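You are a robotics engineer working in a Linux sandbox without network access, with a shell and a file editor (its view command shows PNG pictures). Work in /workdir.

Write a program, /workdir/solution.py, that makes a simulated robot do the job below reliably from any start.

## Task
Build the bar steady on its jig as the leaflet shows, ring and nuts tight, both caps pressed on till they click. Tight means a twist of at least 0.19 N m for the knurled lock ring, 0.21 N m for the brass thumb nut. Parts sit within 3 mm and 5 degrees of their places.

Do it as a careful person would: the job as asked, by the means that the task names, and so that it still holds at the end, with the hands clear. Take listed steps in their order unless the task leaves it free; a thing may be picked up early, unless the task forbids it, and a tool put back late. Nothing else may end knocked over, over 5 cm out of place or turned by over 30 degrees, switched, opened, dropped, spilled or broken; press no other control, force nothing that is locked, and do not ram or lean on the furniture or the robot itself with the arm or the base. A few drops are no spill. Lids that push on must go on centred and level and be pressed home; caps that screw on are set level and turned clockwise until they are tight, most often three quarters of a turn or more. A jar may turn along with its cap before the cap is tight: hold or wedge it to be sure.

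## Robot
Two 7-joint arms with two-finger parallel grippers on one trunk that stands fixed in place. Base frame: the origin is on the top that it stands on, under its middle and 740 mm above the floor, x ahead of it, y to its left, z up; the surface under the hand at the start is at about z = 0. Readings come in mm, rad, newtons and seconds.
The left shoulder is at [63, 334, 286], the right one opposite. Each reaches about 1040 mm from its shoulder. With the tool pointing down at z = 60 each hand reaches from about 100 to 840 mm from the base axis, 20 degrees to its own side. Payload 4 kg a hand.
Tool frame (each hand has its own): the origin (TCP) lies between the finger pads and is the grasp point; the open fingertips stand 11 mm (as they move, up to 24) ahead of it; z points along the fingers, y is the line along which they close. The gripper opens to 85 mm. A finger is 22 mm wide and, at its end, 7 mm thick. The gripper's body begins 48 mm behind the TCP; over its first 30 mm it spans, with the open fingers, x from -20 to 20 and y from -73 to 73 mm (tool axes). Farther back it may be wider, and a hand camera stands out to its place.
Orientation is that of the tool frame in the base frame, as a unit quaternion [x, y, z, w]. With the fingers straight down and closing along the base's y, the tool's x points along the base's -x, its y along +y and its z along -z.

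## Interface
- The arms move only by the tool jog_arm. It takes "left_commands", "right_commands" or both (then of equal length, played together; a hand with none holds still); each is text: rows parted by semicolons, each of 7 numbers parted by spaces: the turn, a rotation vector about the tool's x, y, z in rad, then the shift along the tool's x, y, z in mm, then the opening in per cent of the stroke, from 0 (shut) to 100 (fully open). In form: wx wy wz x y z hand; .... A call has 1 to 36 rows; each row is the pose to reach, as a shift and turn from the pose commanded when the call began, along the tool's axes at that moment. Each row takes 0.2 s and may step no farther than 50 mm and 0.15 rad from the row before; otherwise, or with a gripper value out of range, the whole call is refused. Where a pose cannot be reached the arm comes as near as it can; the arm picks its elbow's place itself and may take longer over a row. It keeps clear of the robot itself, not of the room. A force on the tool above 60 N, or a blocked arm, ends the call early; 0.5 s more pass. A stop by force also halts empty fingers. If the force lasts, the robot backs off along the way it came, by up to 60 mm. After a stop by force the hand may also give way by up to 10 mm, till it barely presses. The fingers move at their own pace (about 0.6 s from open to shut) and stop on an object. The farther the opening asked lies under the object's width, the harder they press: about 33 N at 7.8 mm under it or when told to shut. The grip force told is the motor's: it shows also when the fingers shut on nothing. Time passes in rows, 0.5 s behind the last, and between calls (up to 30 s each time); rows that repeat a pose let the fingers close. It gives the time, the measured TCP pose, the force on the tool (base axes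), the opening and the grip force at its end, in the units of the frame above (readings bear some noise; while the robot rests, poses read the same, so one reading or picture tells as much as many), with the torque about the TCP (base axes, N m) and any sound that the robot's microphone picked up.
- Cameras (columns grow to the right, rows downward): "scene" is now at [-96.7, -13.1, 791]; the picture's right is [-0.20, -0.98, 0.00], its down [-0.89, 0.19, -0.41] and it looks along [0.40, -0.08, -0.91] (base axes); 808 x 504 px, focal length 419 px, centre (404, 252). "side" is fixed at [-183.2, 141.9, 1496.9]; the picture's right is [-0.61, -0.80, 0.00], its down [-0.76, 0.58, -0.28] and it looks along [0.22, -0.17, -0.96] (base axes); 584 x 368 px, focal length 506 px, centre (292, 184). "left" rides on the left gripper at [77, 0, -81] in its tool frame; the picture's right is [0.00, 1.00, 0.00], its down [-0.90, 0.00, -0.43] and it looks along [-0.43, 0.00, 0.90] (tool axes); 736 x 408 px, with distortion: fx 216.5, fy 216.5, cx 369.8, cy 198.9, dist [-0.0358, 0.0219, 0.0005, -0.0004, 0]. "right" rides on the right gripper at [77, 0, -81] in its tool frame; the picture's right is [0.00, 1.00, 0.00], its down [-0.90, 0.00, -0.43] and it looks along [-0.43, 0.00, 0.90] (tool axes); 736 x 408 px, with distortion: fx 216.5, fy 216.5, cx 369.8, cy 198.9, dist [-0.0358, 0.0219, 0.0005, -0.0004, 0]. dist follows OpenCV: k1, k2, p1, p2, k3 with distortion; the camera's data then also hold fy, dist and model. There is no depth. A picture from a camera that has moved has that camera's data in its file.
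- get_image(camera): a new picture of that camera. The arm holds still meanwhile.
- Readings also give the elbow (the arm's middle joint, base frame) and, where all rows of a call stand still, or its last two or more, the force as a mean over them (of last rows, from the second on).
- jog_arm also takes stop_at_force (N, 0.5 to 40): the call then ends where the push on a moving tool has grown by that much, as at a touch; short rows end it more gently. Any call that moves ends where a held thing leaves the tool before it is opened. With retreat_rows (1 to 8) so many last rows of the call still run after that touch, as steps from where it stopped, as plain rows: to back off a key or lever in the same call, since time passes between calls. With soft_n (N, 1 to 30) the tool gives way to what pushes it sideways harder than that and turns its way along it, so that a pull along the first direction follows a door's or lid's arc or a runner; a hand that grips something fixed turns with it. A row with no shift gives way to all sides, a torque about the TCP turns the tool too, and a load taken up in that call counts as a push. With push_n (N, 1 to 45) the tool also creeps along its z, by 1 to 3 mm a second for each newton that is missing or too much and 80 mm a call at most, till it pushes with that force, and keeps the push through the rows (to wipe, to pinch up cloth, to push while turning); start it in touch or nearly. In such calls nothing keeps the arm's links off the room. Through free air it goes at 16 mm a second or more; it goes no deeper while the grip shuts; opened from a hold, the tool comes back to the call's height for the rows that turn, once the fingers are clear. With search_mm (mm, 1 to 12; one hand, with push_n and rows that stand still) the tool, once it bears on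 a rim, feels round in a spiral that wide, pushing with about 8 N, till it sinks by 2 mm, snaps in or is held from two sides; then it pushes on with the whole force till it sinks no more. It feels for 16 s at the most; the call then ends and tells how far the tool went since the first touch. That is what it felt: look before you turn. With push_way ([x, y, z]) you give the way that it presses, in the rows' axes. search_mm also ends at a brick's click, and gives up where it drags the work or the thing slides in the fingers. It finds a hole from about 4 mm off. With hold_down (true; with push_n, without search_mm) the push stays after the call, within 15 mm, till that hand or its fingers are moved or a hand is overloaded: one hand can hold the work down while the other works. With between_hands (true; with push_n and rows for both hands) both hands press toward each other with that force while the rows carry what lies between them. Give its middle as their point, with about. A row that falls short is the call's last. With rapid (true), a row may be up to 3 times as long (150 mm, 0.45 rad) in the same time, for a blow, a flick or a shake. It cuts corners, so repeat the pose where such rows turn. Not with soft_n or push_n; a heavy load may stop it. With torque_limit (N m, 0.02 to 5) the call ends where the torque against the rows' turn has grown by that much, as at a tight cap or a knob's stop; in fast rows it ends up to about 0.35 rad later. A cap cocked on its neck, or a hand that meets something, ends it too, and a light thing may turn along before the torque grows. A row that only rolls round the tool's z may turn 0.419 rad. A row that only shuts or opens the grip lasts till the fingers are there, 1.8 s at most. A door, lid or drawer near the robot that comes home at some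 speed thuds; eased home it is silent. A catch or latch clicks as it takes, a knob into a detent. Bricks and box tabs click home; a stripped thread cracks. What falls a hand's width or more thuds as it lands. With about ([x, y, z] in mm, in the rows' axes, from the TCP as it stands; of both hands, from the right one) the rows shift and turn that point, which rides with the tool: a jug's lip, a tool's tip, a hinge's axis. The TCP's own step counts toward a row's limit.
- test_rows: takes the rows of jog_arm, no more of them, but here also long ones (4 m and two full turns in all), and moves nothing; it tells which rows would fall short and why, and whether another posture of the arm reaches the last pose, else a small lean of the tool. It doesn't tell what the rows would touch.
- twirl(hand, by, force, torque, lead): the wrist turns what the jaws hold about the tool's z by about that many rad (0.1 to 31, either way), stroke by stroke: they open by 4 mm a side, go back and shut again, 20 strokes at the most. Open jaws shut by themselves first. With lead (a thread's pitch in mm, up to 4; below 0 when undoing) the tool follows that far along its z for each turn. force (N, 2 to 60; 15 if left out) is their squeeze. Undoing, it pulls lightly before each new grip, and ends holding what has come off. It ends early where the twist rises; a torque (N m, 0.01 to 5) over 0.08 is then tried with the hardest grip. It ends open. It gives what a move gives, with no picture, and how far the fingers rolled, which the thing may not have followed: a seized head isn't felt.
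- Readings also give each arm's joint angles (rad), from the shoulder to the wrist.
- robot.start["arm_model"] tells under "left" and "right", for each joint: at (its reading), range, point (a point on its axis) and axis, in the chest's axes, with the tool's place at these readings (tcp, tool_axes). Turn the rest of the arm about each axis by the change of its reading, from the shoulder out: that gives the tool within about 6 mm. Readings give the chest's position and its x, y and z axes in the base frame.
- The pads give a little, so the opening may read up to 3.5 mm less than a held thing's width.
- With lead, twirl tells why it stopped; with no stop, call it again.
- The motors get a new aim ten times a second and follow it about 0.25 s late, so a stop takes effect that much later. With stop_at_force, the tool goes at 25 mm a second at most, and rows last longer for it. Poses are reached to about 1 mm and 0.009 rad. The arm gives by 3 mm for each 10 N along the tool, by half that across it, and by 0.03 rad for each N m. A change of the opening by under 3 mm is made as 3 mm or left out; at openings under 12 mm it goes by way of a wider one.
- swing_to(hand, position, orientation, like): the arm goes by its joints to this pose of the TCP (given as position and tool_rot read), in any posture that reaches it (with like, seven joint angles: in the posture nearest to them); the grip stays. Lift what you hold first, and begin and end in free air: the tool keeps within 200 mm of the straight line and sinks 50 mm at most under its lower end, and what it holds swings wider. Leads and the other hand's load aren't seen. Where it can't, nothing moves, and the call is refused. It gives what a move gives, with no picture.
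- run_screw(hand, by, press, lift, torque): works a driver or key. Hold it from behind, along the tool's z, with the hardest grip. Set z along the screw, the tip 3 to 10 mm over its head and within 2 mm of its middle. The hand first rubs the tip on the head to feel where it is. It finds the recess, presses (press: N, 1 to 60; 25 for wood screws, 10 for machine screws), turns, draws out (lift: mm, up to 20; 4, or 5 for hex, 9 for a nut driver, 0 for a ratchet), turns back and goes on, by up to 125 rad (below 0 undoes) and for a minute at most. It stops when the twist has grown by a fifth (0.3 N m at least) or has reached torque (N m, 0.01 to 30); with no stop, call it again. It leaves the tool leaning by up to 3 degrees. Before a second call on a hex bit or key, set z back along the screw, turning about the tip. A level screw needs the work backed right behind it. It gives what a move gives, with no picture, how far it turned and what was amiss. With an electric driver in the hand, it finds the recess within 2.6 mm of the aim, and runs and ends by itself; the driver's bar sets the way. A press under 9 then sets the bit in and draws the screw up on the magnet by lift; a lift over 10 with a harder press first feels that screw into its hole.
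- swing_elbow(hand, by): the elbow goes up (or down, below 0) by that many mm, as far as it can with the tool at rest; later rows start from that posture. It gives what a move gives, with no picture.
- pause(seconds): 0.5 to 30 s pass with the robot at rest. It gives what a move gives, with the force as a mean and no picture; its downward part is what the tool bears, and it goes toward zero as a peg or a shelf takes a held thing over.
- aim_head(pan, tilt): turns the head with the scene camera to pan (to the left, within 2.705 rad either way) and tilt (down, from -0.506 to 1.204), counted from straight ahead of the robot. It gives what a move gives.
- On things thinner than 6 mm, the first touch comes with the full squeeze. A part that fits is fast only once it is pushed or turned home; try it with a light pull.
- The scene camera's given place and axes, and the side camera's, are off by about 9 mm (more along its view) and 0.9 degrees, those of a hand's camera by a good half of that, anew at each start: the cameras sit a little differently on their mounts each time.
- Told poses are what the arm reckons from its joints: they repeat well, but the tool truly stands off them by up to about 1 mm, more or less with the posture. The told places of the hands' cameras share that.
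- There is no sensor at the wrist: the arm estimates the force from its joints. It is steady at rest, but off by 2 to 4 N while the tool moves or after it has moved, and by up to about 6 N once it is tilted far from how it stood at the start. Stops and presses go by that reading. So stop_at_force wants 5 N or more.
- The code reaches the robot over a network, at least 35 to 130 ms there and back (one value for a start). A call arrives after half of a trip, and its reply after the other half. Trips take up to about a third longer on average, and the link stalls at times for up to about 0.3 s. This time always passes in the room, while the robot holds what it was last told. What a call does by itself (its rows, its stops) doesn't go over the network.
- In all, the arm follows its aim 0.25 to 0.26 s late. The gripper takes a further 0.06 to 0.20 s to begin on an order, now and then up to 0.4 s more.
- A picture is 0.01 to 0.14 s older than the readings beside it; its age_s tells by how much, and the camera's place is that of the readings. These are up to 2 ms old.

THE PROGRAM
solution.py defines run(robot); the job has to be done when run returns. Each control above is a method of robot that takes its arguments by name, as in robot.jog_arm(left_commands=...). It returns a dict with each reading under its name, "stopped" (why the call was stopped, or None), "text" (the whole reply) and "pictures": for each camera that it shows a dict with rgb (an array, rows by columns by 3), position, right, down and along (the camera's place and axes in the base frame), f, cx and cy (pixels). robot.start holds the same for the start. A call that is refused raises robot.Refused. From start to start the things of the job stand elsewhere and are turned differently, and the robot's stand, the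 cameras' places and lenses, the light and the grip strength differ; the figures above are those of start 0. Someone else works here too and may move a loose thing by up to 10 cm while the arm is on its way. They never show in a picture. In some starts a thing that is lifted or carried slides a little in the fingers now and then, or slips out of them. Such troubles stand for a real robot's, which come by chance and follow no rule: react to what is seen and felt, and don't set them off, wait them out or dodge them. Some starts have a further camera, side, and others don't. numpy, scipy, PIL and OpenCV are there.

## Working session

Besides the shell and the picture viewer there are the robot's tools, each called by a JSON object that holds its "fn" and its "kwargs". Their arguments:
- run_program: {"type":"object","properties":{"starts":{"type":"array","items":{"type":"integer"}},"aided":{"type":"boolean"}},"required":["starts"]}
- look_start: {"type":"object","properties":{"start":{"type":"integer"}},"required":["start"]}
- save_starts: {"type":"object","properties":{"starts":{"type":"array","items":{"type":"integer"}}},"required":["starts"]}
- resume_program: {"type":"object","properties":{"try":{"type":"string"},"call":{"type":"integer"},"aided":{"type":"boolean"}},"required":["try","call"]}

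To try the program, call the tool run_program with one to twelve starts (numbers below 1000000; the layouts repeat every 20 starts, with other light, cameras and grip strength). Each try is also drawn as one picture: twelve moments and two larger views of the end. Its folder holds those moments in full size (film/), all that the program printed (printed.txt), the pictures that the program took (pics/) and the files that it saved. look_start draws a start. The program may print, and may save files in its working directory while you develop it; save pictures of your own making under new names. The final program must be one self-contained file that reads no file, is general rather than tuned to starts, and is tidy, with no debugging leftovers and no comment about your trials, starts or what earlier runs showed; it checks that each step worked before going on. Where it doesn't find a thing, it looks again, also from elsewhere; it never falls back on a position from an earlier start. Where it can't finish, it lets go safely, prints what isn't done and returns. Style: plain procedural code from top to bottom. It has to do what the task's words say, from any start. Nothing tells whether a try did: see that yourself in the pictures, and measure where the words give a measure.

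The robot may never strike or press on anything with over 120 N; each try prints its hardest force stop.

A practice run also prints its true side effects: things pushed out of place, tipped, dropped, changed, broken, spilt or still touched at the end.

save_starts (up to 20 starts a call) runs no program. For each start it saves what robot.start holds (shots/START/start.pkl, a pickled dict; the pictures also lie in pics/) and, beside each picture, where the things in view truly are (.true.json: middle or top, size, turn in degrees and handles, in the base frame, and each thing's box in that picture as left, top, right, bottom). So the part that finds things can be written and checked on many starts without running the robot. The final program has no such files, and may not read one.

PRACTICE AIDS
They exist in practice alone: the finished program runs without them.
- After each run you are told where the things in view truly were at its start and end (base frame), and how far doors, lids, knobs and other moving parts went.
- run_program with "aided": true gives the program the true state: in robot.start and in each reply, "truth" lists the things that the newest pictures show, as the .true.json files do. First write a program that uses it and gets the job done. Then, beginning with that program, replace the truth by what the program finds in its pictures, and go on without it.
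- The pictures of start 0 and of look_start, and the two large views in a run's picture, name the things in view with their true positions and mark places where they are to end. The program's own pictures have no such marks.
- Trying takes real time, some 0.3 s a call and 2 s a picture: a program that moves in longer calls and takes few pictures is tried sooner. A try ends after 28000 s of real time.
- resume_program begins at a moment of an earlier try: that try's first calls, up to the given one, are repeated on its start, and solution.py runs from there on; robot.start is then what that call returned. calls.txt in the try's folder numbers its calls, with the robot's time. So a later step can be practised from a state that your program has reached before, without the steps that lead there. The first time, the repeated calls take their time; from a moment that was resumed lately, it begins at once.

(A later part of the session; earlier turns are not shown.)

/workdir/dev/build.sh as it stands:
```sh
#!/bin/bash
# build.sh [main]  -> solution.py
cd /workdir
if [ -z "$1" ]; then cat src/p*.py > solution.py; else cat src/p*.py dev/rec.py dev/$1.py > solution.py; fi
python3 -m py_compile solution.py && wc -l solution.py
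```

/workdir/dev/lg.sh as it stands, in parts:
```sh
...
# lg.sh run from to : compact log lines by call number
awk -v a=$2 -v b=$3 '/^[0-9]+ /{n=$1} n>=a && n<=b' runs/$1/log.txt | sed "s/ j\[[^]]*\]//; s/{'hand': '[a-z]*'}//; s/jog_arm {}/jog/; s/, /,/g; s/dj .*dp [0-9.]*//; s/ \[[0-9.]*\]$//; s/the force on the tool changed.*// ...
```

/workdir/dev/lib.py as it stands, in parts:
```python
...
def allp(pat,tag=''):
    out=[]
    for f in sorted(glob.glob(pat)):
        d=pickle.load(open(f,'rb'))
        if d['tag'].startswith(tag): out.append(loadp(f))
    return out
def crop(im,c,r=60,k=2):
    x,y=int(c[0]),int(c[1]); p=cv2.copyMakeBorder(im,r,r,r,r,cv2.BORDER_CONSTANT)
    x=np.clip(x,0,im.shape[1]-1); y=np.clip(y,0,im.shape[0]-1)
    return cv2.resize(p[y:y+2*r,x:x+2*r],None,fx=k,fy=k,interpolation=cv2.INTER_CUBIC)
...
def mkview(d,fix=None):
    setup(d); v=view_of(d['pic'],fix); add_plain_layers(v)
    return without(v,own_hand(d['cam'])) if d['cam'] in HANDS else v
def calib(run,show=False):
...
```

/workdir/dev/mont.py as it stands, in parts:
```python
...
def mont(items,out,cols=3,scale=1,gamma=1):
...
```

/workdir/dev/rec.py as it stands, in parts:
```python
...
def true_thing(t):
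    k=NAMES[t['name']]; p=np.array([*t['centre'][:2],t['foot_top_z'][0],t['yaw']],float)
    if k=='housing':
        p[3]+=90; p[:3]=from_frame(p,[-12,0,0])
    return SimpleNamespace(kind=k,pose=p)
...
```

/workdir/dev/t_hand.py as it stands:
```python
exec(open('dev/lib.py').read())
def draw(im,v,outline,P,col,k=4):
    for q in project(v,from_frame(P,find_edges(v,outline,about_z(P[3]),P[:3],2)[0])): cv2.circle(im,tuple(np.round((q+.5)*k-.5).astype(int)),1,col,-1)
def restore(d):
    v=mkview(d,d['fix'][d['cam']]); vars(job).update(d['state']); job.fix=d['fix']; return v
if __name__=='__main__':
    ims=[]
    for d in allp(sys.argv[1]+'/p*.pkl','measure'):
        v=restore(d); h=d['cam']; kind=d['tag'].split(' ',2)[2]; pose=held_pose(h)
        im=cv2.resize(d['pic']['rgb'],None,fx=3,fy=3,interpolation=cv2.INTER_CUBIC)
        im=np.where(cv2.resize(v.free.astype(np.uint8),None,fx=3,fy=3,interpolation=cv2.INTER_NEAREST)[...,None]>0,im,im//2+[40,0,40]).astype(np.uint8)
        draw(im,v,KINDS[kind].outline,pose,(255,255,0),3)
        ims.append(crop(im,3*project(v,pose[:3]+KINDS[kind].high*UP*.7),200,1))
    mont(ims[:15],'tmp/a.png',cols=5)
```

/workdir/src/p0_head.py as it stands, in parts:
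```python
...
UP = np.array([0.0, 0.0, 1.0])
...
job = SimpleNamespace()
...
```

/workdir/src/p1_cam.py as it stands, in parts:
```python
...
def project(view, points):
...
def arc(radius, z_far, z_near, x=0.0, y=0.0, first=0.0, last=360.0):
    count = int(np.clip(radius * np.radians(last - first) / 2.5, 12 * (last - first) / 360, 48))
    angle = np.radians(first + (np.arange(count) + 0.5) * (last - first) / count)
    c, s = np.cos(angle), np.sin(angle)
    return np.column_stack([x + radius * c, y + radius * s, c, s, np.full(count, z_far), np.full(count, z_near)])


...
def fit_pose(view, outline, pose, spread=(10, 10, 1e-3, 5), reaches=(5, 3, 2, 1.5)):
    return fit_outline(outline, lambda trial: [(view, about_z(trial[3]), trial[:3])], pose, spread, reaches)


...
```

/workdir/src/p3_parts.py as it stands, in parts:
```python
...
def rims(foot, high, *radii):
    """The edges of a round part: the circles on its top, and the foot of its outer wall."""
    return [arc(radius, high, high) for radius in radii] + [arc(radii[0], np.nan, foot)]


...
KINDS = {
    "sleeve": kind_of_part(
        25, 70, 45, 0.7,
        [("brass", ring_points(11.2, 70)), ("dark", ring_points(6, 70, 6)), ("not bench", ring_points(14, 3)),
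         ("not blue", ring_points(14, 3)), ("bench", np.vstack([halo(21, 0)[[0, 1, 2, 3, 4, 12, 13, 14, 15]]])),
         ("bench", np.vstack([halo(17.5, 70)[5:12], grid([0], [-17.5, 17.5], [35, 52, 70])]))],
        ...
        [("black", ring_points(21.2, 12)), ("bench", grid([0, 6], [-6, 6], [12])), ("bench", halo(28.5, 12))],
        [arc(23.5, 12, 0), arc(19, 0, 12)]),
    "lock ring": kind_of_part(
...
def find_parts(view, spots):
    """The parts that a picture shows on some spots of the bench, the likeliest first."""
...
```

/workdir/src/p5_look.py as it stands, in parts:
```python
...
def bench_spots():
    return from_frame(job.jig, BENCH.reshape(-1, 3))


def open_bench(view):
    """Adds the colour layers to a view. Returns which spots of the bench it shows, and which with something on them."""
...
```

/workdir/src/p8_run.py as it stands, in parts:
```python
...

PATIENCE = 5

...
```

View /workdir/start0/pics/000_scene.png

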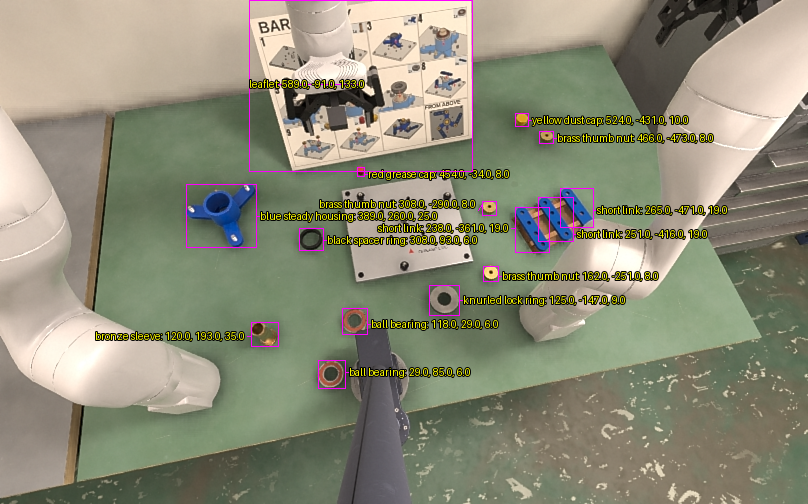

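```bash
cd /workdir; cat > dev/t_sp.py <<'EOF'
exec(open('dev/lib.py').read())
runs=sys.argv[1:]
OUT={'sil':[arc(23.5,12,0), arc(19,0,12)],'rims':rims(0,12,23.5,19),'both':rims(0,12,23.5,19)+[arc(19,0,np.nan)],
 'top+':[arc(23.5,12,12),arc(19,12,12),arc(23.5,np.nan,0),arc(19,0,np.nan),arc(23.5,12,np.nan),arc(19,np.nan,12)]}
E={k:[] for k in OUT}; ims=[]
for run in runs:
    C=calib(run)
    for d in allp(run+'/p*.pkl','near spacer'):
        if d['cam'] not in C or not d['truth']: continue
        d['jig']=C[d['cam']][1]; v=mkview(d,C[d['cam']][0]); job.built=[]
        T=[true_thing(t) for t in d['truth'] if t['name']=='black spacer ring']
        if not T: continue
        sh,tk=open_bench(v); sp=bench_spots()[(sh & ndimage.maximum_filter(tk, 11)).ravel()]; sp=sp[np.linalg.norm(sp-T[0].pose[:3],axis=1)<40]
        for k,o in OUT.items():
            KINDS['spacer'].outline=np.vstack(o)
            F=[f for f in find_parts(v,sp) if f.kind=='spacer']
            if F:
                sh_=fit_pose(v,KINDS['spacer'].outline,F[0].pose,(.1,.1,1e-3,1e-3),(1.5,))[1]
                E[k].append([np.hypot(*(F[0].pose-T[0].pose)[:2]),sh_])
            else: E[k].append([99,0])
        ims.append(crop(d['pic']['rgb'],project(v,T[0].pose[:3]+6*UP),50,2))
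for k in E: print(k,np.array(E[k]).T)
mont(ims,'tmp/a.png',cols=6)
EOF
python3 dev/t_sp.py runs/018_start* runs/017_start{0,5}
```

```text
sil [[6.53 8.05 0.72 1.27 1.21 0.49 1.12 0.69 0.47 0.8 ]
 [0.57 0.55 0.56 0.8  0.84 0.72 0.76 0.66 0.75 0.62]]
rims [[0.29 0.2  0.57 1.46 1.08 0.32 0.81 0.27 0.7  0.78]
 [0.75 0.63 0.64 0.86 0.82 0.7  0.51 0.63 0.64 0.52]]
both [[0.34 0.97 0.55 1.4  1.2  0.95 1.27 1.03 0.83 1.29]
 [0.69 0.56 0.56 0.78 0.73 0.74 0.76 0.68 0.66 0.55]]
top+ [[0.07 0.67 0.4  1.42 1.14 0.75 1.25 0.99 0.75 1.19]
 [0.77 0.57 0.63 0.82 0.79 0.74 0.82 0.72 0.68 0.57]]
```

View /workdir/tmp/a.png

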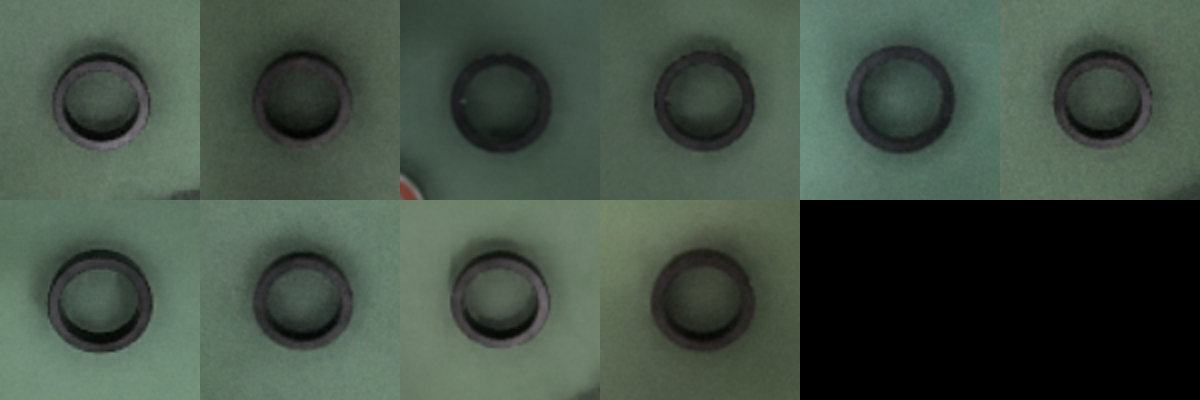

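```bash
cd /workdir; sed -i 's/\[arc(23.5, 12, 0), arc(19, 0, 12)\]),/rims(0, 12, 23.5, 19) + [arc(23.5, 12, 0), arc(19, 0, 12)]),/' src/p3_parts.py
sed -i 's/^PATIENCE = 5/PATIENCE = 10/' src/p8_run.py
sed -i "s/ 'top+':.*/ 'new':rims(0, 12, 23.5, 19) + [arc(23.5, 12, 0), arc(19, 0, 12)]}/" dev/t_sp.py
python3 dev/t_sp.py runs/018_start* runs/017_start{0,5} | tail -2; python3 dev/t_hand2.py runs/019_start* 2>&1 | grep -A6 spacer
```

```text
new [[0.21 0.19 0.59 1.4  1.14 0.42 0.85 0.23 0.52 0.79]
 [0.77 0.65 0.57 0.83 0.79 0.67 0.58 0.66 0.64 0.56]]
spacer
_start0 p033 l true[ 1.5 -0.4 -0.2] tilt0  x-fit 1.7 y-0.4 (0.56)  z-fit -1.8 y-0.6 (0.64)
_start1 p037 r true[-0.3 -0.1 -0.3] tilt1  x-fit 0.7 y0.1 (0.54)  z-fit -0.8 y0.4 (0.60)
_start2 p033 r true[-1.8  0.4 -3.9] tilt0  x-fit 4.5 y0.5 (0.46)  z-fit -3.9 y0.4 (0.38)
_start3 p035 r true[ 0.8 -0.6  0.1] tilt1  x-fit 1.3 y0.3 (0.40)  z-fit -1.5 y0.7 (0.56)
lock ring
_start1 p048 l true[ 1.2 -0.2  0.2] tilt1  x-fit -0.0 y0.0 (0.61)  z-fit 0.0 y0.0 (0.64)
```

```bash
cd /workdir; dev/build.sh m_full
```

```text
1426 solution.py
```

{"fn": "run_program", "kwargs": {"starts": [4,5,6,7,8,9,10,11,12,13,14,18], "aided": true}}

```text
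start 4: the program ran to its end; ended at 1559 s after 987 calls; force stops 0; side effects: none; picture: runs/020_start4/film.png
truly, at the start (base frame, mm): bronze sleeve middle [190.0, 191.0, 35.0], turned 139.0 degrees; blue steady housing middle [324.0, 160.0, 25.0], turned -111.0 degrees; ball bearing middle [117.0, 35.0, 6.0], turned 141.0 degrees; ball bearing middle [27.0, 223.0, 6.0], turned 97.0 degrees; black spacer ring middle [108.0, 219.0, 6.0], turned 120.0 degrees; short link middle [317.0, -379.0, 19.0], turned 11.0 degrees; short link middle [328.0, -435.0, 19.0], turned 11.0 degrees; short link middle [339.0, -491.0, 19.0], turned 11.0 degrees; knurled lock ring middle [196.0, -380.0, 9.0], turned -157.0 degrees; brass thumb nut middle [41.0, -222.0, 8.0], turned -30.0 degrees; brass thumb nut middle [87.0, -424.0, 8.0], turned 10.0 degrees; brass thumb nut middle [389.0, -303.0, 8.0], turned 114.0 degrees; yellow dust cap middle [194.0, -599.0, 10.0], turned -104.0 degrees; red grease cap middle [240.0, 34.0, 8.0], turned 8.0 degrees; leaflet middle [557.0, -139.0, 133.0], turned -90.0 degrees; wooden link rest middle [328.0, -435.0, 8.0], turned 11.0 degrees
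truly, at the end (base frame, mm): bronze sleeve middle [262.0, -155.0, 47.0], turned 108.0 degrees; blue steady housing middle [275.0, -155.0, 37.0], turned -90.0 degrees; ball bearing middle [262.0, -155.0, 26.0], turned 94.0 degrees; ball bearing middle [262.0, -155.0, 50.0], turned 60.0 degrees; black spacer ring middle [262.0, -155.0, 38.0], turned 71.0 degrees; short link middle [262.0, -236.0, 26.0], turned 149.0 degrees; short link middle [192.0, -114.0, 26.0], turned 30.0 degrees; short link middle [332.0, -114.0, 26.0], turned 90.0 degrees; knurled lock ring middle [262.0, -155.0, 66.0], turned -134.0 degrees; brass thumb nut middle [227.0, -94.0, 38.0], turned -23.0 degrees; brass thumb nut middle [228.0, -215.0, 38.0], turned 27.0 degrees; brass thumb nut middle [332.0, -155.0, 38.0], turned -116.0 degrees; yellow dust cap middle [194.0, -599.0, 10.0], turned -104.0 degrees; red grease cap middle [240.0, 34.0, 8.0], turned 8.0 degrees
the bearing slipped out of the fingers; trying again
the right arm was stopped on its way: stopped (right hand): the held thing left the tool; the commanded pose is now the measured one; trying again
the fingers did not close on the middle of the nut; trying again
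the nut does not meet its thread; trying again
the fingers did not close on the middle of the nut; trying again
the nut does not get tight; trying again
Stopped: no nut is to be seen. Not done: nut, red cap, yellow cap
built 11 t 1559.4 calls 987

start 5: the program ran to its end; ended at 1602 s after 982 calls; force stops 0; side effects: none; picture: runs/020_start5/film.png
truly, at the start (base frame, mm): bronze sleeve middle [433.0, -192.0, 35.0], turned 130.0 degrees; blue steady housing middle [500.0, 137.0, 25.0], turned -33.0 degrees; ball bearing middle [122.0, -168.0, 6.0], turned 127.0 degrees; ball bearing middle [301.0, 4.0, 6.0], turned 110.0 degrees; black spacer ring middle [83.0, 144.0, 6.0], turned 140.0 degrees; short link middle [328.0, -428.0, 19.0], turned -19.0 degrees; short link middle [309.0, -482.0, 19.0], turned -19.0 degrees; short link middle [290.0, -536.0, 19.0], turned -19.0 degrees; knurled lock ring middle [171.0, -494.0, 9.0], turned -59.0 degrees; brass thumb nut middle [150.0, -316.0, 8.0], turned -148.0 degrees; brass thumb nut middle [217.0, -664.0, 8.0], turned 68.0 degrees; brass thumb nut middle [164.0, -394.0, 8.0], turned -46.0 degrees; yellow dust cap middle [422.0, -578.0, 10.0], turned -173.0 degrees; red grease cap middle [416.0, -426.0, 8.0], turned -148.0 degrees; leaflet middle [583.0, -261.0, 133.0], turned -86.0 degrees; wooden link rest middle [309.0, -482.0, 8.0], turned -19.0 degrees
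truly, at the end (base frame, mm): bronze sleeve middle [312.0, -205.0, 47.0], turned 116.0 degrees; blue steady housing middle [325.0, -205.0, 37.0], turned -90.0 degrees; ball bearing middle [312.0, -205.0, 26.0], turned 145.0 degrees; ball bearing middle [312.0, -205.0, 50.0], turned 80.0 degrees; black spacer ring middle [312.0, -205.0, 38.0], turned 85.0 degrees; short link middle [311.0, -285.0, 26.0], turned -31.0 degrees; short link middle [243.0, -164.0, 26.0], turned 30.0 degrees; short link middle [382.0, -165.0, 26.0], turned 90.0 degrees; knurled lock ring middle [312.0, -205.0, 66.0], turned -8.0 degrees; brass thumb nut middle [277.0, -144.0, 38.0], turned -10.0 degrees; brass thumb nut middle [277.0, -265.0, 38.0], turned -66.0 degrees; brass thumb nut middle [382.0, -205.0, 38.0], turned 46.0 degrees; yellow dust cap middle [312.0, -205.0, 84.0], turned -111.0 degrees; red grease cap middle [262.0, -205.0, 38.0], turned -21.0 degrees
no sleeve is to be seen; trying again
the fingers did not close on the middle of the lock ring; trying again
built 14 t 1602.2 calls 982

start 6: the program ran to its end; ended at 1101 s after 698 calls; force stops 0; side effects: none; picture: runs/020_start6/film.png
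truly, at the start (base frame, mm): bronze sleeve middle [423.0, 79.0, 35.0], turned -40.0 degrees; blue steady housing middle [445.0, 233.0, 25.0], turned 103.0 degrees; ball bearing middle [118.0, -45.0, 6.0], turned -109.0 degrees; ball bearing middle [105.0, 116.0, 6.0], turned 112.0 degrees; black spacer ring middle [311.0, 340.0, 6.0], turned -5.0 degrees; short link middle [308.0, -289.0, 19.0], turned 14.0 degrees; short link middle [322.0, -344.0, 19.0], turned 14.0 degrees; short link middle [336.0, -399.0, 19.0], turned 14.0 degrees; knurled lock ring middle [438.0, -515.0, 9.0], turned -56.0 degrees; brass thumb nut middle [158.0, -130.0, 8.0], turned 41.0 degrees; brass thumb nut middle [106.0, -403.0, 8.0], turned 173.0 degrees; brass thumb nut middle [439.0, -311.0, 8.0], turned 99.0 degrees; yellow dust cap middle [456.0, -410.0, 10.0], turned 164.0 degrees; red grease cap middle [220.0, 184.0, 8.0], turned -78.0 degrees; leaflet middle [600.0, -94.0, 133.0], turned -86.0 degrees; wooden link rest middle [322.0, -344.0, 8.0], turned 14.0 degrees
truly, at the end (base frame, mm): bronze sleeve middle [312.0, -105.0, 47.0], turned -39.0 degrees; blue steady housing middle [325.0, -105.0, 37.0], turned -90.0 degrees; ball bearing middle [312.0, -105.0, 50.0], turned -100.0 degrees; ball bearing middle [312.0, -105.0, 26.0], turned 67.0 degrees; black spacer ring middle [312.0, -105.0, 38.0], turned -50.0 degrees; short link middle [311.0, -185.0, 26.0], turned -30.0 degrees; short link middle [243.0, -64.0, 26.0], turned 30.0 degrees; short link middle [382.0, -65.0, 26.0], turned 90.0 degrees; knurled lock ring middle [312.0, -105.0, 66.0], turned 32.0 degrees; brass thumb nut middle [277.0, -44.0, 38.0], turned 75.0 degrees; brass thumb nut middle [106.0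, -403.0, 8.0], turned 173.0 degrees; brass thumb nut middle [382.0, -105.0, 38.0], turned -149.0 degrees; yellow dust cap middle [456.0, -410.0, 10.0], turned 164.0 degrees; red grease cap middle [220.0, 184.0, 8.0], turned -78.0 degrees
the nut is not where it was seen; trying again
the nut is not where it was seen; trying again
the nut is not where it was seen; trying again
the nut is not where it was seen; trying again
the nut is not where it was seen; trying again
the nut is not where it was seen; trying again
the nut is not where it was seen; trying again
the nut is not where it was seen; trying again
the nut is not where it was seen; trying again
Stopped: the nut is not where it was seen. Not done: nut, red cap, yellow cap
built 11 t 1101.5 calls 698

start 7: the program ran to its end; ended at 1186 s after 768 calls; force stops 0; side effects: none; picture: runs/020_start7/film.png
truly, at the start (base frame, mm): bronze sleeve middle [98.0, -243.0, 35.0], turned 74.0 degrees; blue steady housing middle [374.0, 225.0, 25.0], turned -147.0 degrees; ball bearing middle [101.0, -129.0, 6.0], turned 72.0 degrees; ball bearing middle [144.0, 128.0, 6.0], turned 4.0 degrees; black spacer ring middle [168.0, 369.0, 6.0], turned -10.0 degrees; short link middle [388.0, -317.0, 19.0], turned -15.0 degrees; short link middle [374.0, -372.0, 19.0], turned -15.0 degrees; short link middle [359.0, -428.0, 19.0], turned -15.0 degrees; knurled lock ring middle [197.0, -553.0, 9.0], turned -178.0 degrees; brass thumb nut middle [234.0, -332.0, 8.0], turned 111.0 degrees; brass thumb nut middle [262.0, -275.0, 8.0], turned 95.0 degrees; brass thumb nut middle [178.0, -350.0, 8.0], turned -82.0 degrees; yellow dust cap middle [354.0, -499.0, 10.0], turned -48.0 degrees;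 red grease cap middle [249.0, 62.0, 8.0], turned -86.0 degrees; leaflet middle [615.0, -31.0, 133.0], turned -92.0 degrees; wooden link rest middle [374.0, -372.0, 8.0], turned -15.0 degrees
truly, at the end (base frame, mm): bronze sleeve middle [312.0, -105.0, 47.0], turned 175.0 degrees; blue steady housing middle [325.0, -105.0, 37.0], turned -90.0 degrees; ball bearing middle [312.0, -105.0, 50.0], turned 112.0 degrees; ball bearing middle [312.0, -105.0, 26.0], turned -28.0 degrees; black spacer ring middle [312.0, -105.0, 38.0], turned -73.0 degrees; short link middle [382.0, -65.0, 26.0], turned 90.0 degrees; short link middle [242.0, -64.0, 26.0], turned 30.0 degrees; short link middle [312.0, -186.0, 26.0], turned -30.0 degrees; knurled lock ring middle [312.0, -105.0, 66.0], turned -58.0 degrees; brass thumb nut middle [277.0, -44.0, 38.0], turned -89.0 degrees; brass thumb nut middle [382.0, -105.0, 38.0], turned 169.0 degrees; brass thumb nut middle [277.0, -165.0, 38.0], turned -14.0 degrees; yellow dust cap middle [312.0, -105.0, 84.0], turned 28.0 degrees; red grease cap middle [262.0, -105.0, 38.0], turned -33.0 degrees
built 14 t 1185.6 calls 768

start 8: the program ran to its end; ended at 1128 s after 789 calls; force stops 0; side effects: none; picture: runs/020_start8/film.png
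truly, at the start (base frame, mm): bronze sleeve middle [108.0, -237.0, 35.0], turned -22.0 degrees; blue steady housing middle [156.0, -9.0, 25.0], turned -92.0 degrees; ball bearing middle [270.0, 171.0, 6.0], turned 103.0 degrees; ball bearing middle [396.0, -38.0, 6.0], turned 96.0 degrees; black spacer ring middle [112.0, 191.0, 6.0], turned -86.0 degrees; short link middle [409.0, -365.0, 19.0], turned -5.0 degrees; short link middle [404.0, -422.0, 19.0], turned -5.0 degrees; short link middle [398.0, -479.0, 19.0], turned -5.0 degrees; knurled lock ring middle [183.0, -586.0, 9.0], turned 163.0 degrees; brass thumb nut middle [37.0, -238.0, 8.0], turned 153.0 degrees; brass thumb nut middle [131.0, -399.0, 8.0], turned 175.0 degrees; brass thumb nut middle [273.0, -359.0, 8.0], turned 154.0 degrees; yellow dust cap middle [368.0, -585.0, 10.0], turned 159.0 degrees; red grease cap middle [256.0, 63.0, 8.0], turned 138.0 degrees; leaflet middle [606.0, -208.0, 133.0], turned -86.0 degrees; wooden link rest middle [404.0, -422.0, 8.0], turned -5.0 degrees
truly, at the end (base frame, mm): bronze sleeve middle [312.0, -205.0, 47.0], turned 12.0 degrees; blue steady housing middle [325.0, -205.0, 37.0], turned -90.0 degrees; ball bearing middle [312.0, -205.0, 50.0], turned 73.0 degrees; ball bearing middle [312.0, -205.0, 26.0], turned 89.0 degrees; black spacer ring middle [312.0, -205.0, 38.0], turned -125.0 degrees; short link middle [312.0, -286.0, 26.0], turned -30.0 degrees; short link middle [382.0, -165.0, 26.0], turned 90.0 degrees; short link middle [242.0, -165.0, 26.0], turned 30.0 degrees; knurled lock ring middle [312.0, -205.0, 66.0], turned -88.0 degrees; brass thumb nut middle [277.0, -265.0, 38.0], turned -133.0 degrees; brass thumb nut middle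 [277.0, -144.0, 38.0], turned -48.0 degrees; brass thumb nut middle [382.0, -205.0, 38.0], turned -138.0 degrees; yellow dust cap middle [312.0, -205.0, 84.0], turned -139.0 degrees; red grease cap middle [262.0, -205.0, 38.0], turned 73.0 degrees
built 14 t 1127.8 calls 789

start 9: the program ran to its end; ended at 1197 s after 799 calls; force stops 0; side effects: none; picture: runs/020_start9/film.png
truly, at the start (base frame, mm): bronze sleeve middle [69.0, -188.0, 35.0], turned -10.0 degrees; blue steady housing middle [355.0, 186.0, 25.0], turned 8.0 degrees; ball bearing middle [283.0, 21.0, 6.0], turned 96.0 degrees; ball bearing middle [202.0, 72.0, 6.0], turned 52.0 degrees; black spacer ring middle [202.0, -13.0, 6.0], turned 57.0 degrees; short link middle [368.0, -435.0, 19.0], turned -8.0 degrees; short link middle [360.0, -491.0, 19.0], turned -8.0 degrees; short link middle [352.0, -548.0, 19.0], turned -8.0 degrees; knurled lock ring middle [177.0, -707.0, 9.0], turned -69.0 degrees; brass thumb nut middle [321.0, -365.0, 8.0], turned -83.0 degrees; brass thumb nut middle [94.0, -479.0, 8.0], turned 123.0 degrees; brass thumb nut middle [303.0, -696.0, 8.0], turned -41.0 degrees; yellow dust cap middle [188.0, -469.0, 10.0], turned -127.0 degrees; red grease cap middle [436.0, -254.0, 8.0], turned 179.0 degrees; leaflet middle [590.0, -192.0, 133.0], turned -100.0 degrees; rusty tack plate middle [450.0, -1080.0, 225.0], turned 0.0 degrees
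truly, at the end (base frame, mm): bronze sleeve middle [312.0, -205.0, 47.0], turned -114.0 degrees; blue steady housing middle [325.0, -205.0, 37.0], turned -90.0 degrees; ball bearing middle [312.0, -205.0, 50.0], turned 74.0 degrees; ball bearing middle [312.0, -205.0, 26.0], turned 6.0 degrees; black spacer ring middle [312.0, -205.0, 38.0], turned 26.0 degrees; short link middle [243.0, -165.0, 26.0], turned 30.0 degrees; short link middle [312.0, -286.0, 26.0], turned -30.0 degrees; short link middle [383.0, -164.0, 26.0], turned 90.0 degrees; knurled lock ring middle [312.0, -205.0, 66.0], turned 27.0 degrees; brass thumb nut middle [277.0, -144.0, 38.0], turned 126.0 degrees; brass thumb nut middle [277.0, -265.0, 38.0], turned -1.0 degrees; brass thumb nut middle [382.0, -205.0, 38.0], turned 137.0 degrees; yellow dust cap middle [312.0, -205.0, 84.0], turned -65.0 degrees; red grease cap middle [262.0, -205.0, 38.0], turned -180.0 degrees
built 14 t 1197.1 calls 799

start 10: the program ran to its end; ended at 1492 s after 929 calls; force stops 0; side effects: none; picture: runs/020_start10/film.png
truly, at the start (base frame, mm): bronze sleeve middle [206.0, 313.0, 35.0], turned 37.0 degrees; blue steady housing middle [394.0, 217.0, 25.0], turned 92.0 degrees; ball bearing middle [230.0, 90.0, 6.0], turned -50.0 degrees; ball bearing middle [284.0, 427.0, 6.0], turned 78.0 degrees; black spacer ring middle [128.0, 172.0, 6.0], turned -78.0 degrees; short link middle [335.0, -334.0, 19.0], turned -10.0 degrees; short link middle [325.0, -391.0, 19.0], turned -10.0 degrees; short link middle [315.0, -447.0, 19.0], turned -10.0 degrees; knurled lock ring middle [189.0, -288.0, 9.0], turned 125.0 degrees; brass thumb nut middle [89.0, -145.0, 8.0],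 turned -34.0 degrees; brass thumb nut middle [303.0, -545.0, 8.0], turned -102.0 degrees; brass thumb nut middle [370.0, -273.0, 8.0], turned 76.0 degrees; yellow dust cap middle [475.0, -356.0, 10.0], turned -126.0 degrees; red grease cap middle [458.0, -196.0, 8.0], turned -103.0 degrees; leaflet middle [588.0, -28.0, 133.0], turned -89.0 degrees; wooden link rest middle [325.0, -391.0, 8.0], turned -10.0 degrees
truly, at the end (base frame, mm): bronze sleeve middle [312.0, -105.0, 47.0], turned 7.0 degrees; blue steady housing middle [325.0, -105.0, 37.0], turned -90.0 degrees; ball bearing middle [312.0, -105.0, 26.0], turned -78.0 degrees; ball bearing middle [312.0, -105.0, 50.0], turned 44.0 degrees; black spacer ring middle [312.0, -105.0, 38.0], turned -116.0 degrees; short link middle [241.0, -65.0, 26.0], turned 30.0 degrees; short link middle [311.0, -186.0, 26.0], turned -29.0 degrees; short link middle [382.0, -65.0, 26.0], turned 90.0 degrees; knurled lock ring middle [312.0, -105.0, 66.0], turned 169.0 degrees; brass thumb nut middle [382.0, -105.0, 38.0], turned 52.0 degrees; brass thumb nut middle [277.0, -48.0, 54.0], turned -81.0 degrees; brass thumb nut middle [277.0, -44.0, 38.0], turned 137.0 degrees; yellow dust cap middle [475.0, -356.0, 10.0], turned -126.0 degrees; red grease cap middle [458.0, -196.0, 8.0], turned -103.0 degrees
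the nut does not get tight; trying again
the nut does not get tight; trying again
Stopped: no nut is to be seen. Not done: nut, nut, red cap, yellow cap
built 10 t 1491.6 calls 929

start 11: the program ran to its end; ended at 318 s after 165 calls; force stops 0; side effects: none; picture: runs/020_start11/film.png
truly, at the start (base frame, mm): bronze sleeve middle [101.0, -146.0, 35.0], turned -139.0 degrees; blue steady housing middle [331.0, 230.0, 25.0], turned -6.0 degrees; ball bearing middle [117.0, -75.0, 6.0], turned 154.0 degrees; ball bearing middle [117.0, 101.0, 6.0], turned -64.0 degrees; black spacer ring middle [278.0, -10.0, 6.0], turned 103.0 degrees; short link middle [258.0, -381.0, 19.0], turned -9.0 degrees; short link middle [249.0, -437.0, 19.0], turned -9.0 degrees; short link middle [240.0, -494.0, 19.0], turned -9.0 degrees; knurled lock ring middle [123.0, -419.0, 9.0], turned 104.0 degrees; brass thumb nut middle [428.0, -373.0, 8.0], turned -149.0 degrees; brass thumb nut middle [345.0, -537.0, 8.0], turned -43.0 degrees; brass thumb nut middle [256.0, -597.0, 8.0], turned -157.0 degrees; yellow dust cap middle [304.0, -727.0, 10.0], turned 99.0 degrees; red grease cap middle [439.0, -227.0, 8.0], turned -21.0 degrees; leaflet middle [599.0, -296.0, 133.0], turned -83.0 degrees; wooden link rest middle [249.0, -437.0, 8.0], turned -9.0 degrees
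truly, at the end (base frame, mm): bronze sleeve middle [312.0, -205.0, 47.0], turned -115.0 degrees; blue steady housing middle [325.0, -205.0, 37.0], turned -90.0 degrees; ball bearing middle [117.0, -75.0, 6.0], turned 154.0 degrees; ball bearing middle [312.0, -205.0, 26.0], turned -126.0 degrees; black spacer ring middle [312.0, -206.0, 61.0], turned 76.0 degrees; short link middle [258.0, -381.0, 19.0], turned -9.0 degrees; short link middle [249.0, -437.0, 19.0], turned -9.0 degrees; short link middle [240.0, -494.0, 19.0], turned -9.0 degrees; knurled lock ring middle [123.0, -419.0, 9.0], turned 104.0 degrees; brass thumb nut middle [428.0, -373.0, 8.0], turned -149.0 degrees; brass thumb nut middle [345.0, -537.0, 8.0], turned -43.0 degrees; brass thumb nut middle [256.0, -597.0, 8.0], turned -157.0 degrees; yellow dust cap middle [304.0, -727.0, 10.0], turned 99.0 degrees; red grease cap middle [439.0, -227.0, 8.0], turned -21.0 degrees
the housing slipped out of the fingers; trying again
Stopped: the spacer sticks in the housing's mouth. Not done: spacer, bearing, lock ring, link, link, link, nut, nut, nut, red cap, yellow cap
built 3 t 317.9 calls 165

start 12: the program ran to its end; ended at 663 s after 326 calls; force stops 0; side effects: none; picture: runs/020_start12/film.png
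truly, at the start (base frame, mm): bronze sleeve middle [248.0, 297.0, 35.0], turned -163.0 degrees; blue steady housing middle [367.0, 270.0, 25.0], turned -100.0 degrees; ball bearing middle [359.0, 426.0, 6.0], turned 59.0 degrees; ball bearing middle [213.0, 141.0, 6.0], turned -64.0 degrees; black spacer ring middle [53.0, 193.0, 6.0], turned -151.0 degrees; short link middle [348.0, -305.0, 19.0], turned -28.0 degrees; short link middle [322.0, -356.0, 19.0], turned -28.0 degrees; short link middle [295.0, -406.0, 19.0], turned -28.0 degrees; knurled lock ring middle [68.0, -235.0, 9.0], turned 16.0 degrees; brass thumb nut middle [115.0, -555.0, 8.0], turned 116.0 degrees; brass thumb nut middle [356.0, -476.0, 8.0], turned 78.0 degrees; brass thumb nut middle [415.0, -515.0, 8.0], turned -92.0 degrees; yellow dust cap middle [442.0, -292.0, 10.0], turned -44.0 degrees; red grease cap middle [138.0, -57.0, 8.0], turned 47.0 degrees; leaflet middle [598.0, -184.0, 133.0], turned -85.0 degrees; rusty tack plate middle [450.0, -980.0, 225.0], turned 0.0 degrees
truly, at the end (base frame, mm): bronze sleeve middle [311.0, -104.0, 48.0], turned -180.0 degrees; blue steady housing middle [326.0, -105.0, 37.0], turned -90.0 degrees; ball bearing middle [321.0, -110.0, 79.0], turned -57.0 degrees; ball bearing middle [338.0, 114.0, 6.0], turned -92.0 degrees; black spacer ring middle [53.0, 193.0, 6.0], turned -151.0 degrees; short link middle [348.0, -305.0, 19.0], turned -28.0 degrees; short link middle [322.0, -356.0, 19.0], turned -28.0 degrees; short link middle [295.0, -406.0, 19.0], turned -28.0 degrees; knurled lock ring middle [68.0, -235.0, 9.0], turned 16.0 degrees; brass thumb nut middle [115.0, -555.0, 8.0], turned 116.0 degrees; brass thumb nut middle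 [356.0, -476.0, 8.0], turned 78.0 degrees; brass thumb nut middle [415.0, -515.0, 8.0], turned -92.0 degrees; yellow dust cap middle [442.0, -292.0, 10.0], turned -44.0 degrees; red grease cap middle [138.0, -57.0, 8.0], turned 47.0 degrees
the fingers did not close on the middle of the housing; trying again
the fingers did not close on the middle of the housing; trying again
the housing slipped out of the fingers; trying again
the housing is not where it was seen; trying again
the bearing slipped out of the fingers; trying again
the bearing does not go on; trying again
the bearing does not go on; trying again
the left arm was stopped on its way: stopped (left hand): the held thing left the tool; the commanded pose is now the measured one; trying again
the fingers did not close on the middle of the bearing; trying again
the fingers did not close on the middle of the bearing; trying again
the fingers did not close on the middle of the bearing; trying again
Stopped: the bearing does not go on. Not done: bearing, spacer, bearing, lock ring, link, link, link, nut, nut, nut, red cap, yellow cap
built 2 t 662.8 calls 326

start 13: the program ran to its end; ended at 1576 s after 912 calls; force stops 0; side effects: none; picture: runs/020_start13/film.png
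truly, at the start (base frame, mm): bronze sleeve middle [379.0, 504.0, 35.0], turned 100.0 degrees; blue steady housing middle [482.0, 290.0, 25.0], turned -34.0 degrees; ball bearing middle [315.0, 417.0, 6.0], turned 145.0 degrees; ball bearing middle [217.0, 323.0, 6.0], turned -42.0 degrees; black spacer ring middle [627.0, 518.0, 6.0], turned 110.0 degrees; short link middle [114.0, -65.0, 19.0], turned -48.0 degrees; short link middle [72.0, -104.0, 19.0], turned -48.0 degrees; short link middle [29.0, -142.0, 19.0], turned -48.0 degrees; knurled lock ring middle [-98.0, 152.0, 9.0], turned -168.0 degrees; brass thumb nut middle [191.0, -3.0, 8.0], turned -46.0 degrees; brass thumb nut middle [267.0, -133.0, 8.0], turned 81.0 degrees; brass thumb nut middle [10.0, 135.0, 8.0], turned 147.0 degrees; yellow dust cap middle [63.0, 192.0, 10.0], turned 112.0 degrees; red grease cap middle [114.0, 236.0, 8.0], turned 165.0 degrees; leaflet middle [551.0, -26.0, 133.0], turned -134.0 degrees; wooden link rest middle [72.0, -104.0, 8.0], turned -48.0 degrees
truly, at the end (base frame, mm): bronze sleeve middle [287.0, 130.0, 47.0], turned 39.0 degrees; blue steady housing middle [297.0, 120.0, 37.0], turned -135.0 degrees; ball bearing middle [288.0, 130.0, 50.0], turned 94.0 degrees; ball bearing middle [288.0, 130.0, 26.0], turned -52.0 degrees; black spacer ring middle [288.0, 130.0, 38.0], turned 65.0 degrees; short link middle [230.0, 73.0, 26.0], turned -75.0 degrees; short link middle [365.0, 108.0, 26.0], turned 45.0 degrees; short link middle [268.0, 208.0, 26.0], turned 165.0 degrees; knurled lock ring middle [288.0, 130.0, 66.0], turned 169.0 degrees; brass thumb nut middle [337.0, 80.0, 38.0], turned 27.0 degrees; brass thumb nut middle [39.0, 113.0, 8.0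], turned 67.0 degrees; brass thumb nut middle [306.0, 197.0, 38.0], turned -82.0 degrees; yellow dust cap middle [63.0, 192.0, 10.0], turned 112.0 degrees; red grease cap middle [114.0, 236.0, 8.0], turned 165.0 degrees
the sleeve is not where it was seen; trying again
the spacer slipped out of the fingers; trying again
the fingers did not close on the middle of the bearing; trying again
there is no free way for the arm; trying again
the link slipped out of the fingers; trying again
the left arm was stopped on its way: stopped (left hand): the held thing left the tool; the commanded pose is now the measured one; trying again
no nut is to be seen; trying again
the nut is not where it was seen; trying again
the left arm was stopped on its way: stopped (left hand): the held thing left the tool; the commanded pose is now the measured one; trying again
there is no free way for the arm; trying again
the fingers did not close on the middle of the nut; trying again
Stopped: the fingers did not close on the middle of the nut. Not done: nut, red cap, yellow cap
built 11 t 1576.4 calls 912

start 14: the program ran to its end; ended at 1121 s after 773 calls; force stops 0; side effects: none; picture: runs/020_start14/film.png
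truly, at the start (base frame, mm): bronze sleeve middle [247.0, -317.0, 35.0], turned -27.0 degrees; blue steady housing middle [387.0, 301.0, 25.0], turned -25.0 degrees; ball bearing middle [266.0, 114.0, 6.0], turned 139.0 degrees; ball bearing middle [94.0, -78.0, 6.0], turned -158.0 degrees; black spacer ring middle [106.0, 199.0, 6.0], turned -78.0 degrees; short link middle [394.0, -352.0, 19.0], turned -2.0 degrees; short link middle [392.0, -409.0, 19.0], turned -2.0 degrees; short link middle [391.0, -466.0, 19.0], turned -2.0 degrees; knurled lock ring middle [175.0, -569.0, 9.0], turned 64.0 degrees; brass thumb nut middle [300.0, -427.0, 8.0], turned 160.0 degrees; brass thumb nut middle [470.0, -256.0, 8.0], turned -55.0 degrees; brass thumb nut middle [172.0, -440.0, 8.0], turned -48.0 degrees; yellow dust cap middle [173.0, -364.0, 10.0], turned 126.0 degrees; red grease cap middle [374.0, -258.0, 8.0], turned -56.0 degrees; leaflet middle [605.0, -83.0, 133.0], turned -90.0 degrees; rusty tack plate middle [450.0, -980.0, 225.0], turned 0.0 degrees
truly, at the end (base frame, mm): bronze sleeve middle [312.0, -105.0, 47.0], turned -15.0 degrees; blue steady housing middle [325.0, -105.0, 37.0], turned -90.0 degrees; ball bearing middle [312.0, -105.0, 26.0], turned 108.0 degrees; ball bearing middle [312.0, -105.0, 50.0], turned -132.0 degrees; black spacer ring middle [312.0, -105.0, 38.0], turned -139.0 degrees; short link middle [383.0, -65.0, 26.0], turned 90.0 degrees; short link middle [311.0, -186.0, 26.0], turned -30.0 degrees; short link middle [243.0, -64.0, 26.0], turned 30.0 degrees; knurled lock ring middle [312.0, -105.0, 66.0], turned -172.0 degrees; brass thumb nut middle [382.0, -105.0, 38.0], turned -102.0 degrees; brass thumb nut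 middle [277.0, -44.0, 38.0], turned -7.0 degrees; brass thumb nut middle [277.0, -166.0, 38.0], turned -10.0 degrees; yellow dust cap middle [312.0, -105.0, 84.0], turned 114.0 degrees; red grease cap middle [262.0, -105.0, 38.0], turned -148.0 degrees
built 14 t 1120.6 calls 773

start 18: the program ran to its end; ended at 718 s after 443 calls; force stops 0; side effects: none; picture: runs/020_start18/film.png
truly, at the start (base frame, mm): bronze sleeve middle [-4.0, 585.0, 35.0], turned 27.0 degrees; blue steady housing middle [129.0, 489.0, 25.0], turned 108.0 degrees; ball bearing middle [333.0, 246.0, 6.0], turned 59.0 degrees; ball bearing middle [207.0, 345.0, 6.0], turned 82.0 degrees; black spacer ring middle [139.0, 686.0, 6.0], turned -98.0 degrees; short link middle [248.0, -2.0, 19.0], turned -34.0 degrees; short link middle [216.0, -49.0, 19.0], turned -34.0 degrees; short link middle [184.0, -97.0, 19.0], turned -34.0 degrees; knurled lock ring middle [-16.0, 91.0, 9.0], turned -97.0 degrees; brass thumb nut middle [148.0, -219.0, 8.0], turned 156.0 degrees; brass thumb nut middle [-25.0, -164.0, 8.0], turned -24.0 degrees; brass thumb nut middle [339.0, -138.0, 8.0], turned -153.0 degrees; yellow dust cap middle [83.0, -84.0, 10.0], turned -53.0 degrees; red grease cap middle [277.0, 542.0, 8.0], turned 56.0 degrees; leaflet middle [490.0, 113.0, 133.0], turned -87.0 degrees; wooden link rest middle [216.0, -49.0, 8.0], turned -34.0 degrees
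truly, at the end (base frame, mm): bronze sleeve middle [212.0, 195.0, 47.0], turned -127.0 degrees; blue steady housing middle [225.0, 195.0, 37.0], turned -90.0 degrees; ball bearing middle [212.0, 195.0, 50.0], turned 64.0 degrees; ball bearing middle [212.0, 195.0, 26.0], turned 81.0 degrees; black spacer ring middle [212.0, 195.0, 38.0], turned 177.0 degrees; short link middle [248.0, -2.0, 19.0], turned -34.0 degrees; short link middle [282.0, 236.0, 26.0], turned 90.0 degrees; short link middle [184.0, -97.0, 19.0], turned -34.0 degrees; knurled lock ring middle [212.0, 195.0, 66.0], turned -127.0 degrees; brass thumb nut middle [148.0, -219.0, 8.0], turned 156.0 degrees; brass thumb nut middle [-25.0, -164.0, 8.0], turned -24.0 degrees; brass thumb nut middle [339.0, -138.0, 8.0], turned -153.0 degrees; yellow dust cap middle [83.0, -84.0, 10.0], turned -53.0 degrees; red grease cap middle [277.0, 542.0, 8.0], turned 56.0 degrees; rusty tack plate middle [350.0, -680.0, 225.0], turned 0.0 degrees
truly, parts that move: top tool cabinet drawer slides from 0 (shut) to 375 (open) mm: 0 at the start, 0 to 0 on the way, 0 at the end
there is no free spot for the housing; trying again
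there is no free spot for the housing; trying again
there is no free spot for the housing; trying again
there is no free spot for the housing; trying again
there is no free spot for the housing; trying again
REFUSED swing_to it found no way there; nothing moved
the fingers did not close on the middle of the spacer; trying again
no hand gets to the place of the link; trying again
no hand gets to the place of the link; trying again
no hand gets to the place of the link; trying again
no hand gets to the place of the link; trying again
no hand gets to the place of the link; trying again
no hand gets to the place of the link; trying again
no hand gets to the place of the link; trying again
no hand gets to the place of the link; trying again
no hand gets to the place of the link; trying again
Stopped: no hand gets to the place of the link. Not done: link, link, nut, nut, nut, red cap, yellow cap
built 7 t 717.9 calls 442
```

```bash
cd /workdir; for s in 4 11 12 13; do echo == $s; grep -n -B1 -A0 "held thing\|thud\|slipped" runs/020_start$s/log.txt | sed "s/ j\[[^]]*\]//; s/{'hand': '[a-z]*'}//; s/jog_arm {}/jog/; s/, /,/g; s/dj .*dp [0-9.]*//" | grep -v "^--" | cut -c1-230; done
```

```text
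== 4
129-## grip bearing shift=-0.24 share=0.73 tilt=0.0
130:100 jog r t187.9 [361.2,41.2,117.0] F[-0.6,0.7,-1.7] M[-0.19,0.02,-0.14] w0.0 g22 {'stopped': 'stopped in row 3 (right hand): the held thing left the tool; the commanded pose is now the measured one','stopped in row 3 (right h
131:!! pick_up: the bearing slipped out of the fingers
132:!! do_step: the bearing slipped out of the fingers
830-673 swing_to  r t1034.8 [277.1,-655.9,280.4] F[-0.2,2.6,-1.8] M[-0.27,0.14,-0.09] w28.1 g42  [1.8]
831:674 swing_to  r t1037.5 [454.4,-453.6,296.7] F[-0.7,0.5,-1.2] M[-0.02,0.08,-0.09] w0.0 g32  {'stopped': 'stopped (right hand): the held thing left the tool; the commanded pose is now the measured one','heard': 'thud','stopped 
832:!! set_down: the right arm was stopped on its way: stopped (right hand): the held thing left the tool; the commanded pose is now the measured one
833:!! do_step: the right arm was stopped on its way: stopped (right hand): the held thing left the tool; the commanded pose is now the measured one
== 11
81-## grip housing shift=0.4 share=0.68 tilt=0.0
82:66 jog l t143.1 [329.3,215.6,137.9] F[2.0,-0.7,0.0] M[-0.15,0.04,0.06] w5.2 g0 {'stopped': 'stopped in row 3 (left hand): the held thing left the tool; the commanded pose is now the measured one','stopped in row 3 (left hand)':
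83:!! pick_up: the housing slipped out of the fingers
84:!! do_step: the housing slipped out of the fingers
213-!! do_step: the spacer sticks in the housing's mouth
214:163 jog r t309.1 [313.6,-204.6,147.3] F[-2.8,-0.6,0.1] M[0.16,-0.44,0.02] w35.9 g0 {'stopped': 'stopped in row 3 (right hand): the held thing left the tool; the commanded pose is now the measured one','stopped in row 3 (right 
== 12
126-## grip housing shift=0.23 share=0.5 tilt=0.0
127:97 jog l t186.2 [356.3,266.8,137.2] F[0.4,-2.4,-1.3] M[0.22,0.01,-0.01] w0.0 g20 {'stopped': 'stopped in row 3 (left hand): the held thing left the tool; the commanded pose is now the measured one','stopped in row 3 (left hand
128:!! pick_up: the housing slipped out of the fingers
129:!! do_step: the housing slipped out of the fingers
223-## grip bearing shift=-3.71 share=0.44 tilt=0.0
224:163 jog r t340.1 [216.3,143.4,115.6] F[0.4,1.5,-1.8] M[0.06,0.17,-0.08] w0.0 g16 {'stopped': 'stopped in row 3 (right hand): the held thing left the tool; the commanded pose is now the measured one','stopped in row 3 (right ha
225:!! pick_up: the bearing slipped out of the fingers
226:!! do_step: the bearing slipped out of the fingers
349->> put_on bearing  left h270 t0 c2.8 s
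350:246 swing_to  l t519.6 [311.2,-104.0,174.4] F[1.0,-1.3,0.4] M[0.1,0.21,-0.02] w0.0 g20  {'stopped': 'stopped (left hand): the held thing left the tool; the commanded pose is now the measured one','stopped (left hand)': 'the he
351:!! put_on: the left arm was stopped on its way: stopped (left hand): the held thing left the tool; the commanded pose is now the measured one
352:!! do_step: the left arm was stopped on its way: stopped (left hand): the held thing left the tool; the commanded pose is now the measured one
== 13
183-## grip spacer shift=1.58 share=0.4 tilt=0.0
184:137 jog l t244.5 [625.5,516.1,116.4] F[-0.6,-1.8,1.8] M[0.61,-0.11,0.05] w0.0 g3 {'stopped': 'stopped in row 3 (left hand): the held thing left the tool; the commanded pose is now the measured one','stopped in row 3 (left hand
185:!! pick_up: the spacer slipped out of the fingers
186:!! do_step: the spacer slipped out of the fingers
437-## grip link shift=0.26 share=0.87 tilt=0.0
438:334 jog l t562.1 [29.3,-141.9,128.2] F[-0.1,-1.4,0.6] M[0.51,-0.13,0.07] w0.0 g27 {'stopped': 'stopped in row 3 (left hand): the held thing left the tool; the commanded pose is now the measured one','stopped in row 3 (left han
439:!! pick_up: the link slipped out of the fingers
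440:!! do_step: the link slipped out of the fingers
598->> put_on nut  left h-30 t0 c2.1 s165
599:450 swing_to  l t765.7 [307.9,-62.8,133.6] F[-0.5,-2.1,2.4] M[0.45,-0.11,0.16] w0.0 g28  {'stopped': 'stopped (left hand): the held thing left the tool; the commanded pose is now the measured one','heard': 'thud','stopped (lef
600:!! put_on: the left arm was stopped on its way: stopped (left hand): the held thing left the tool; the commanded pose is now the measured one
601:!! do_step: the left arm was stopped on its way: stopped (left hand): the held thing left the tool; the commanded pose is now the measured one
1058->> put_on nut  left h-30 t0 c2.1 s165
1059:860 swing_to  l t1491.8 [-42.1,228.5,162.2] F[-0.2,-0.2,0.6] M[0.15,0.0,0.31] w0.0 g24  {'stopped': 'stopped (left hand): the held thing left the tool; the commanded pose is now the measured one','heard': 'thud','stopped (lef
1060:!! put_on: the left arm was stopped on its way: stopped (left hand): the held thing left the tool; the commanded pose is now the measured one
1061:!! do_step: the left arm was stopped on its way: stopped (left hand): the held thing left the tool; the commanded pose is now the measured one
```

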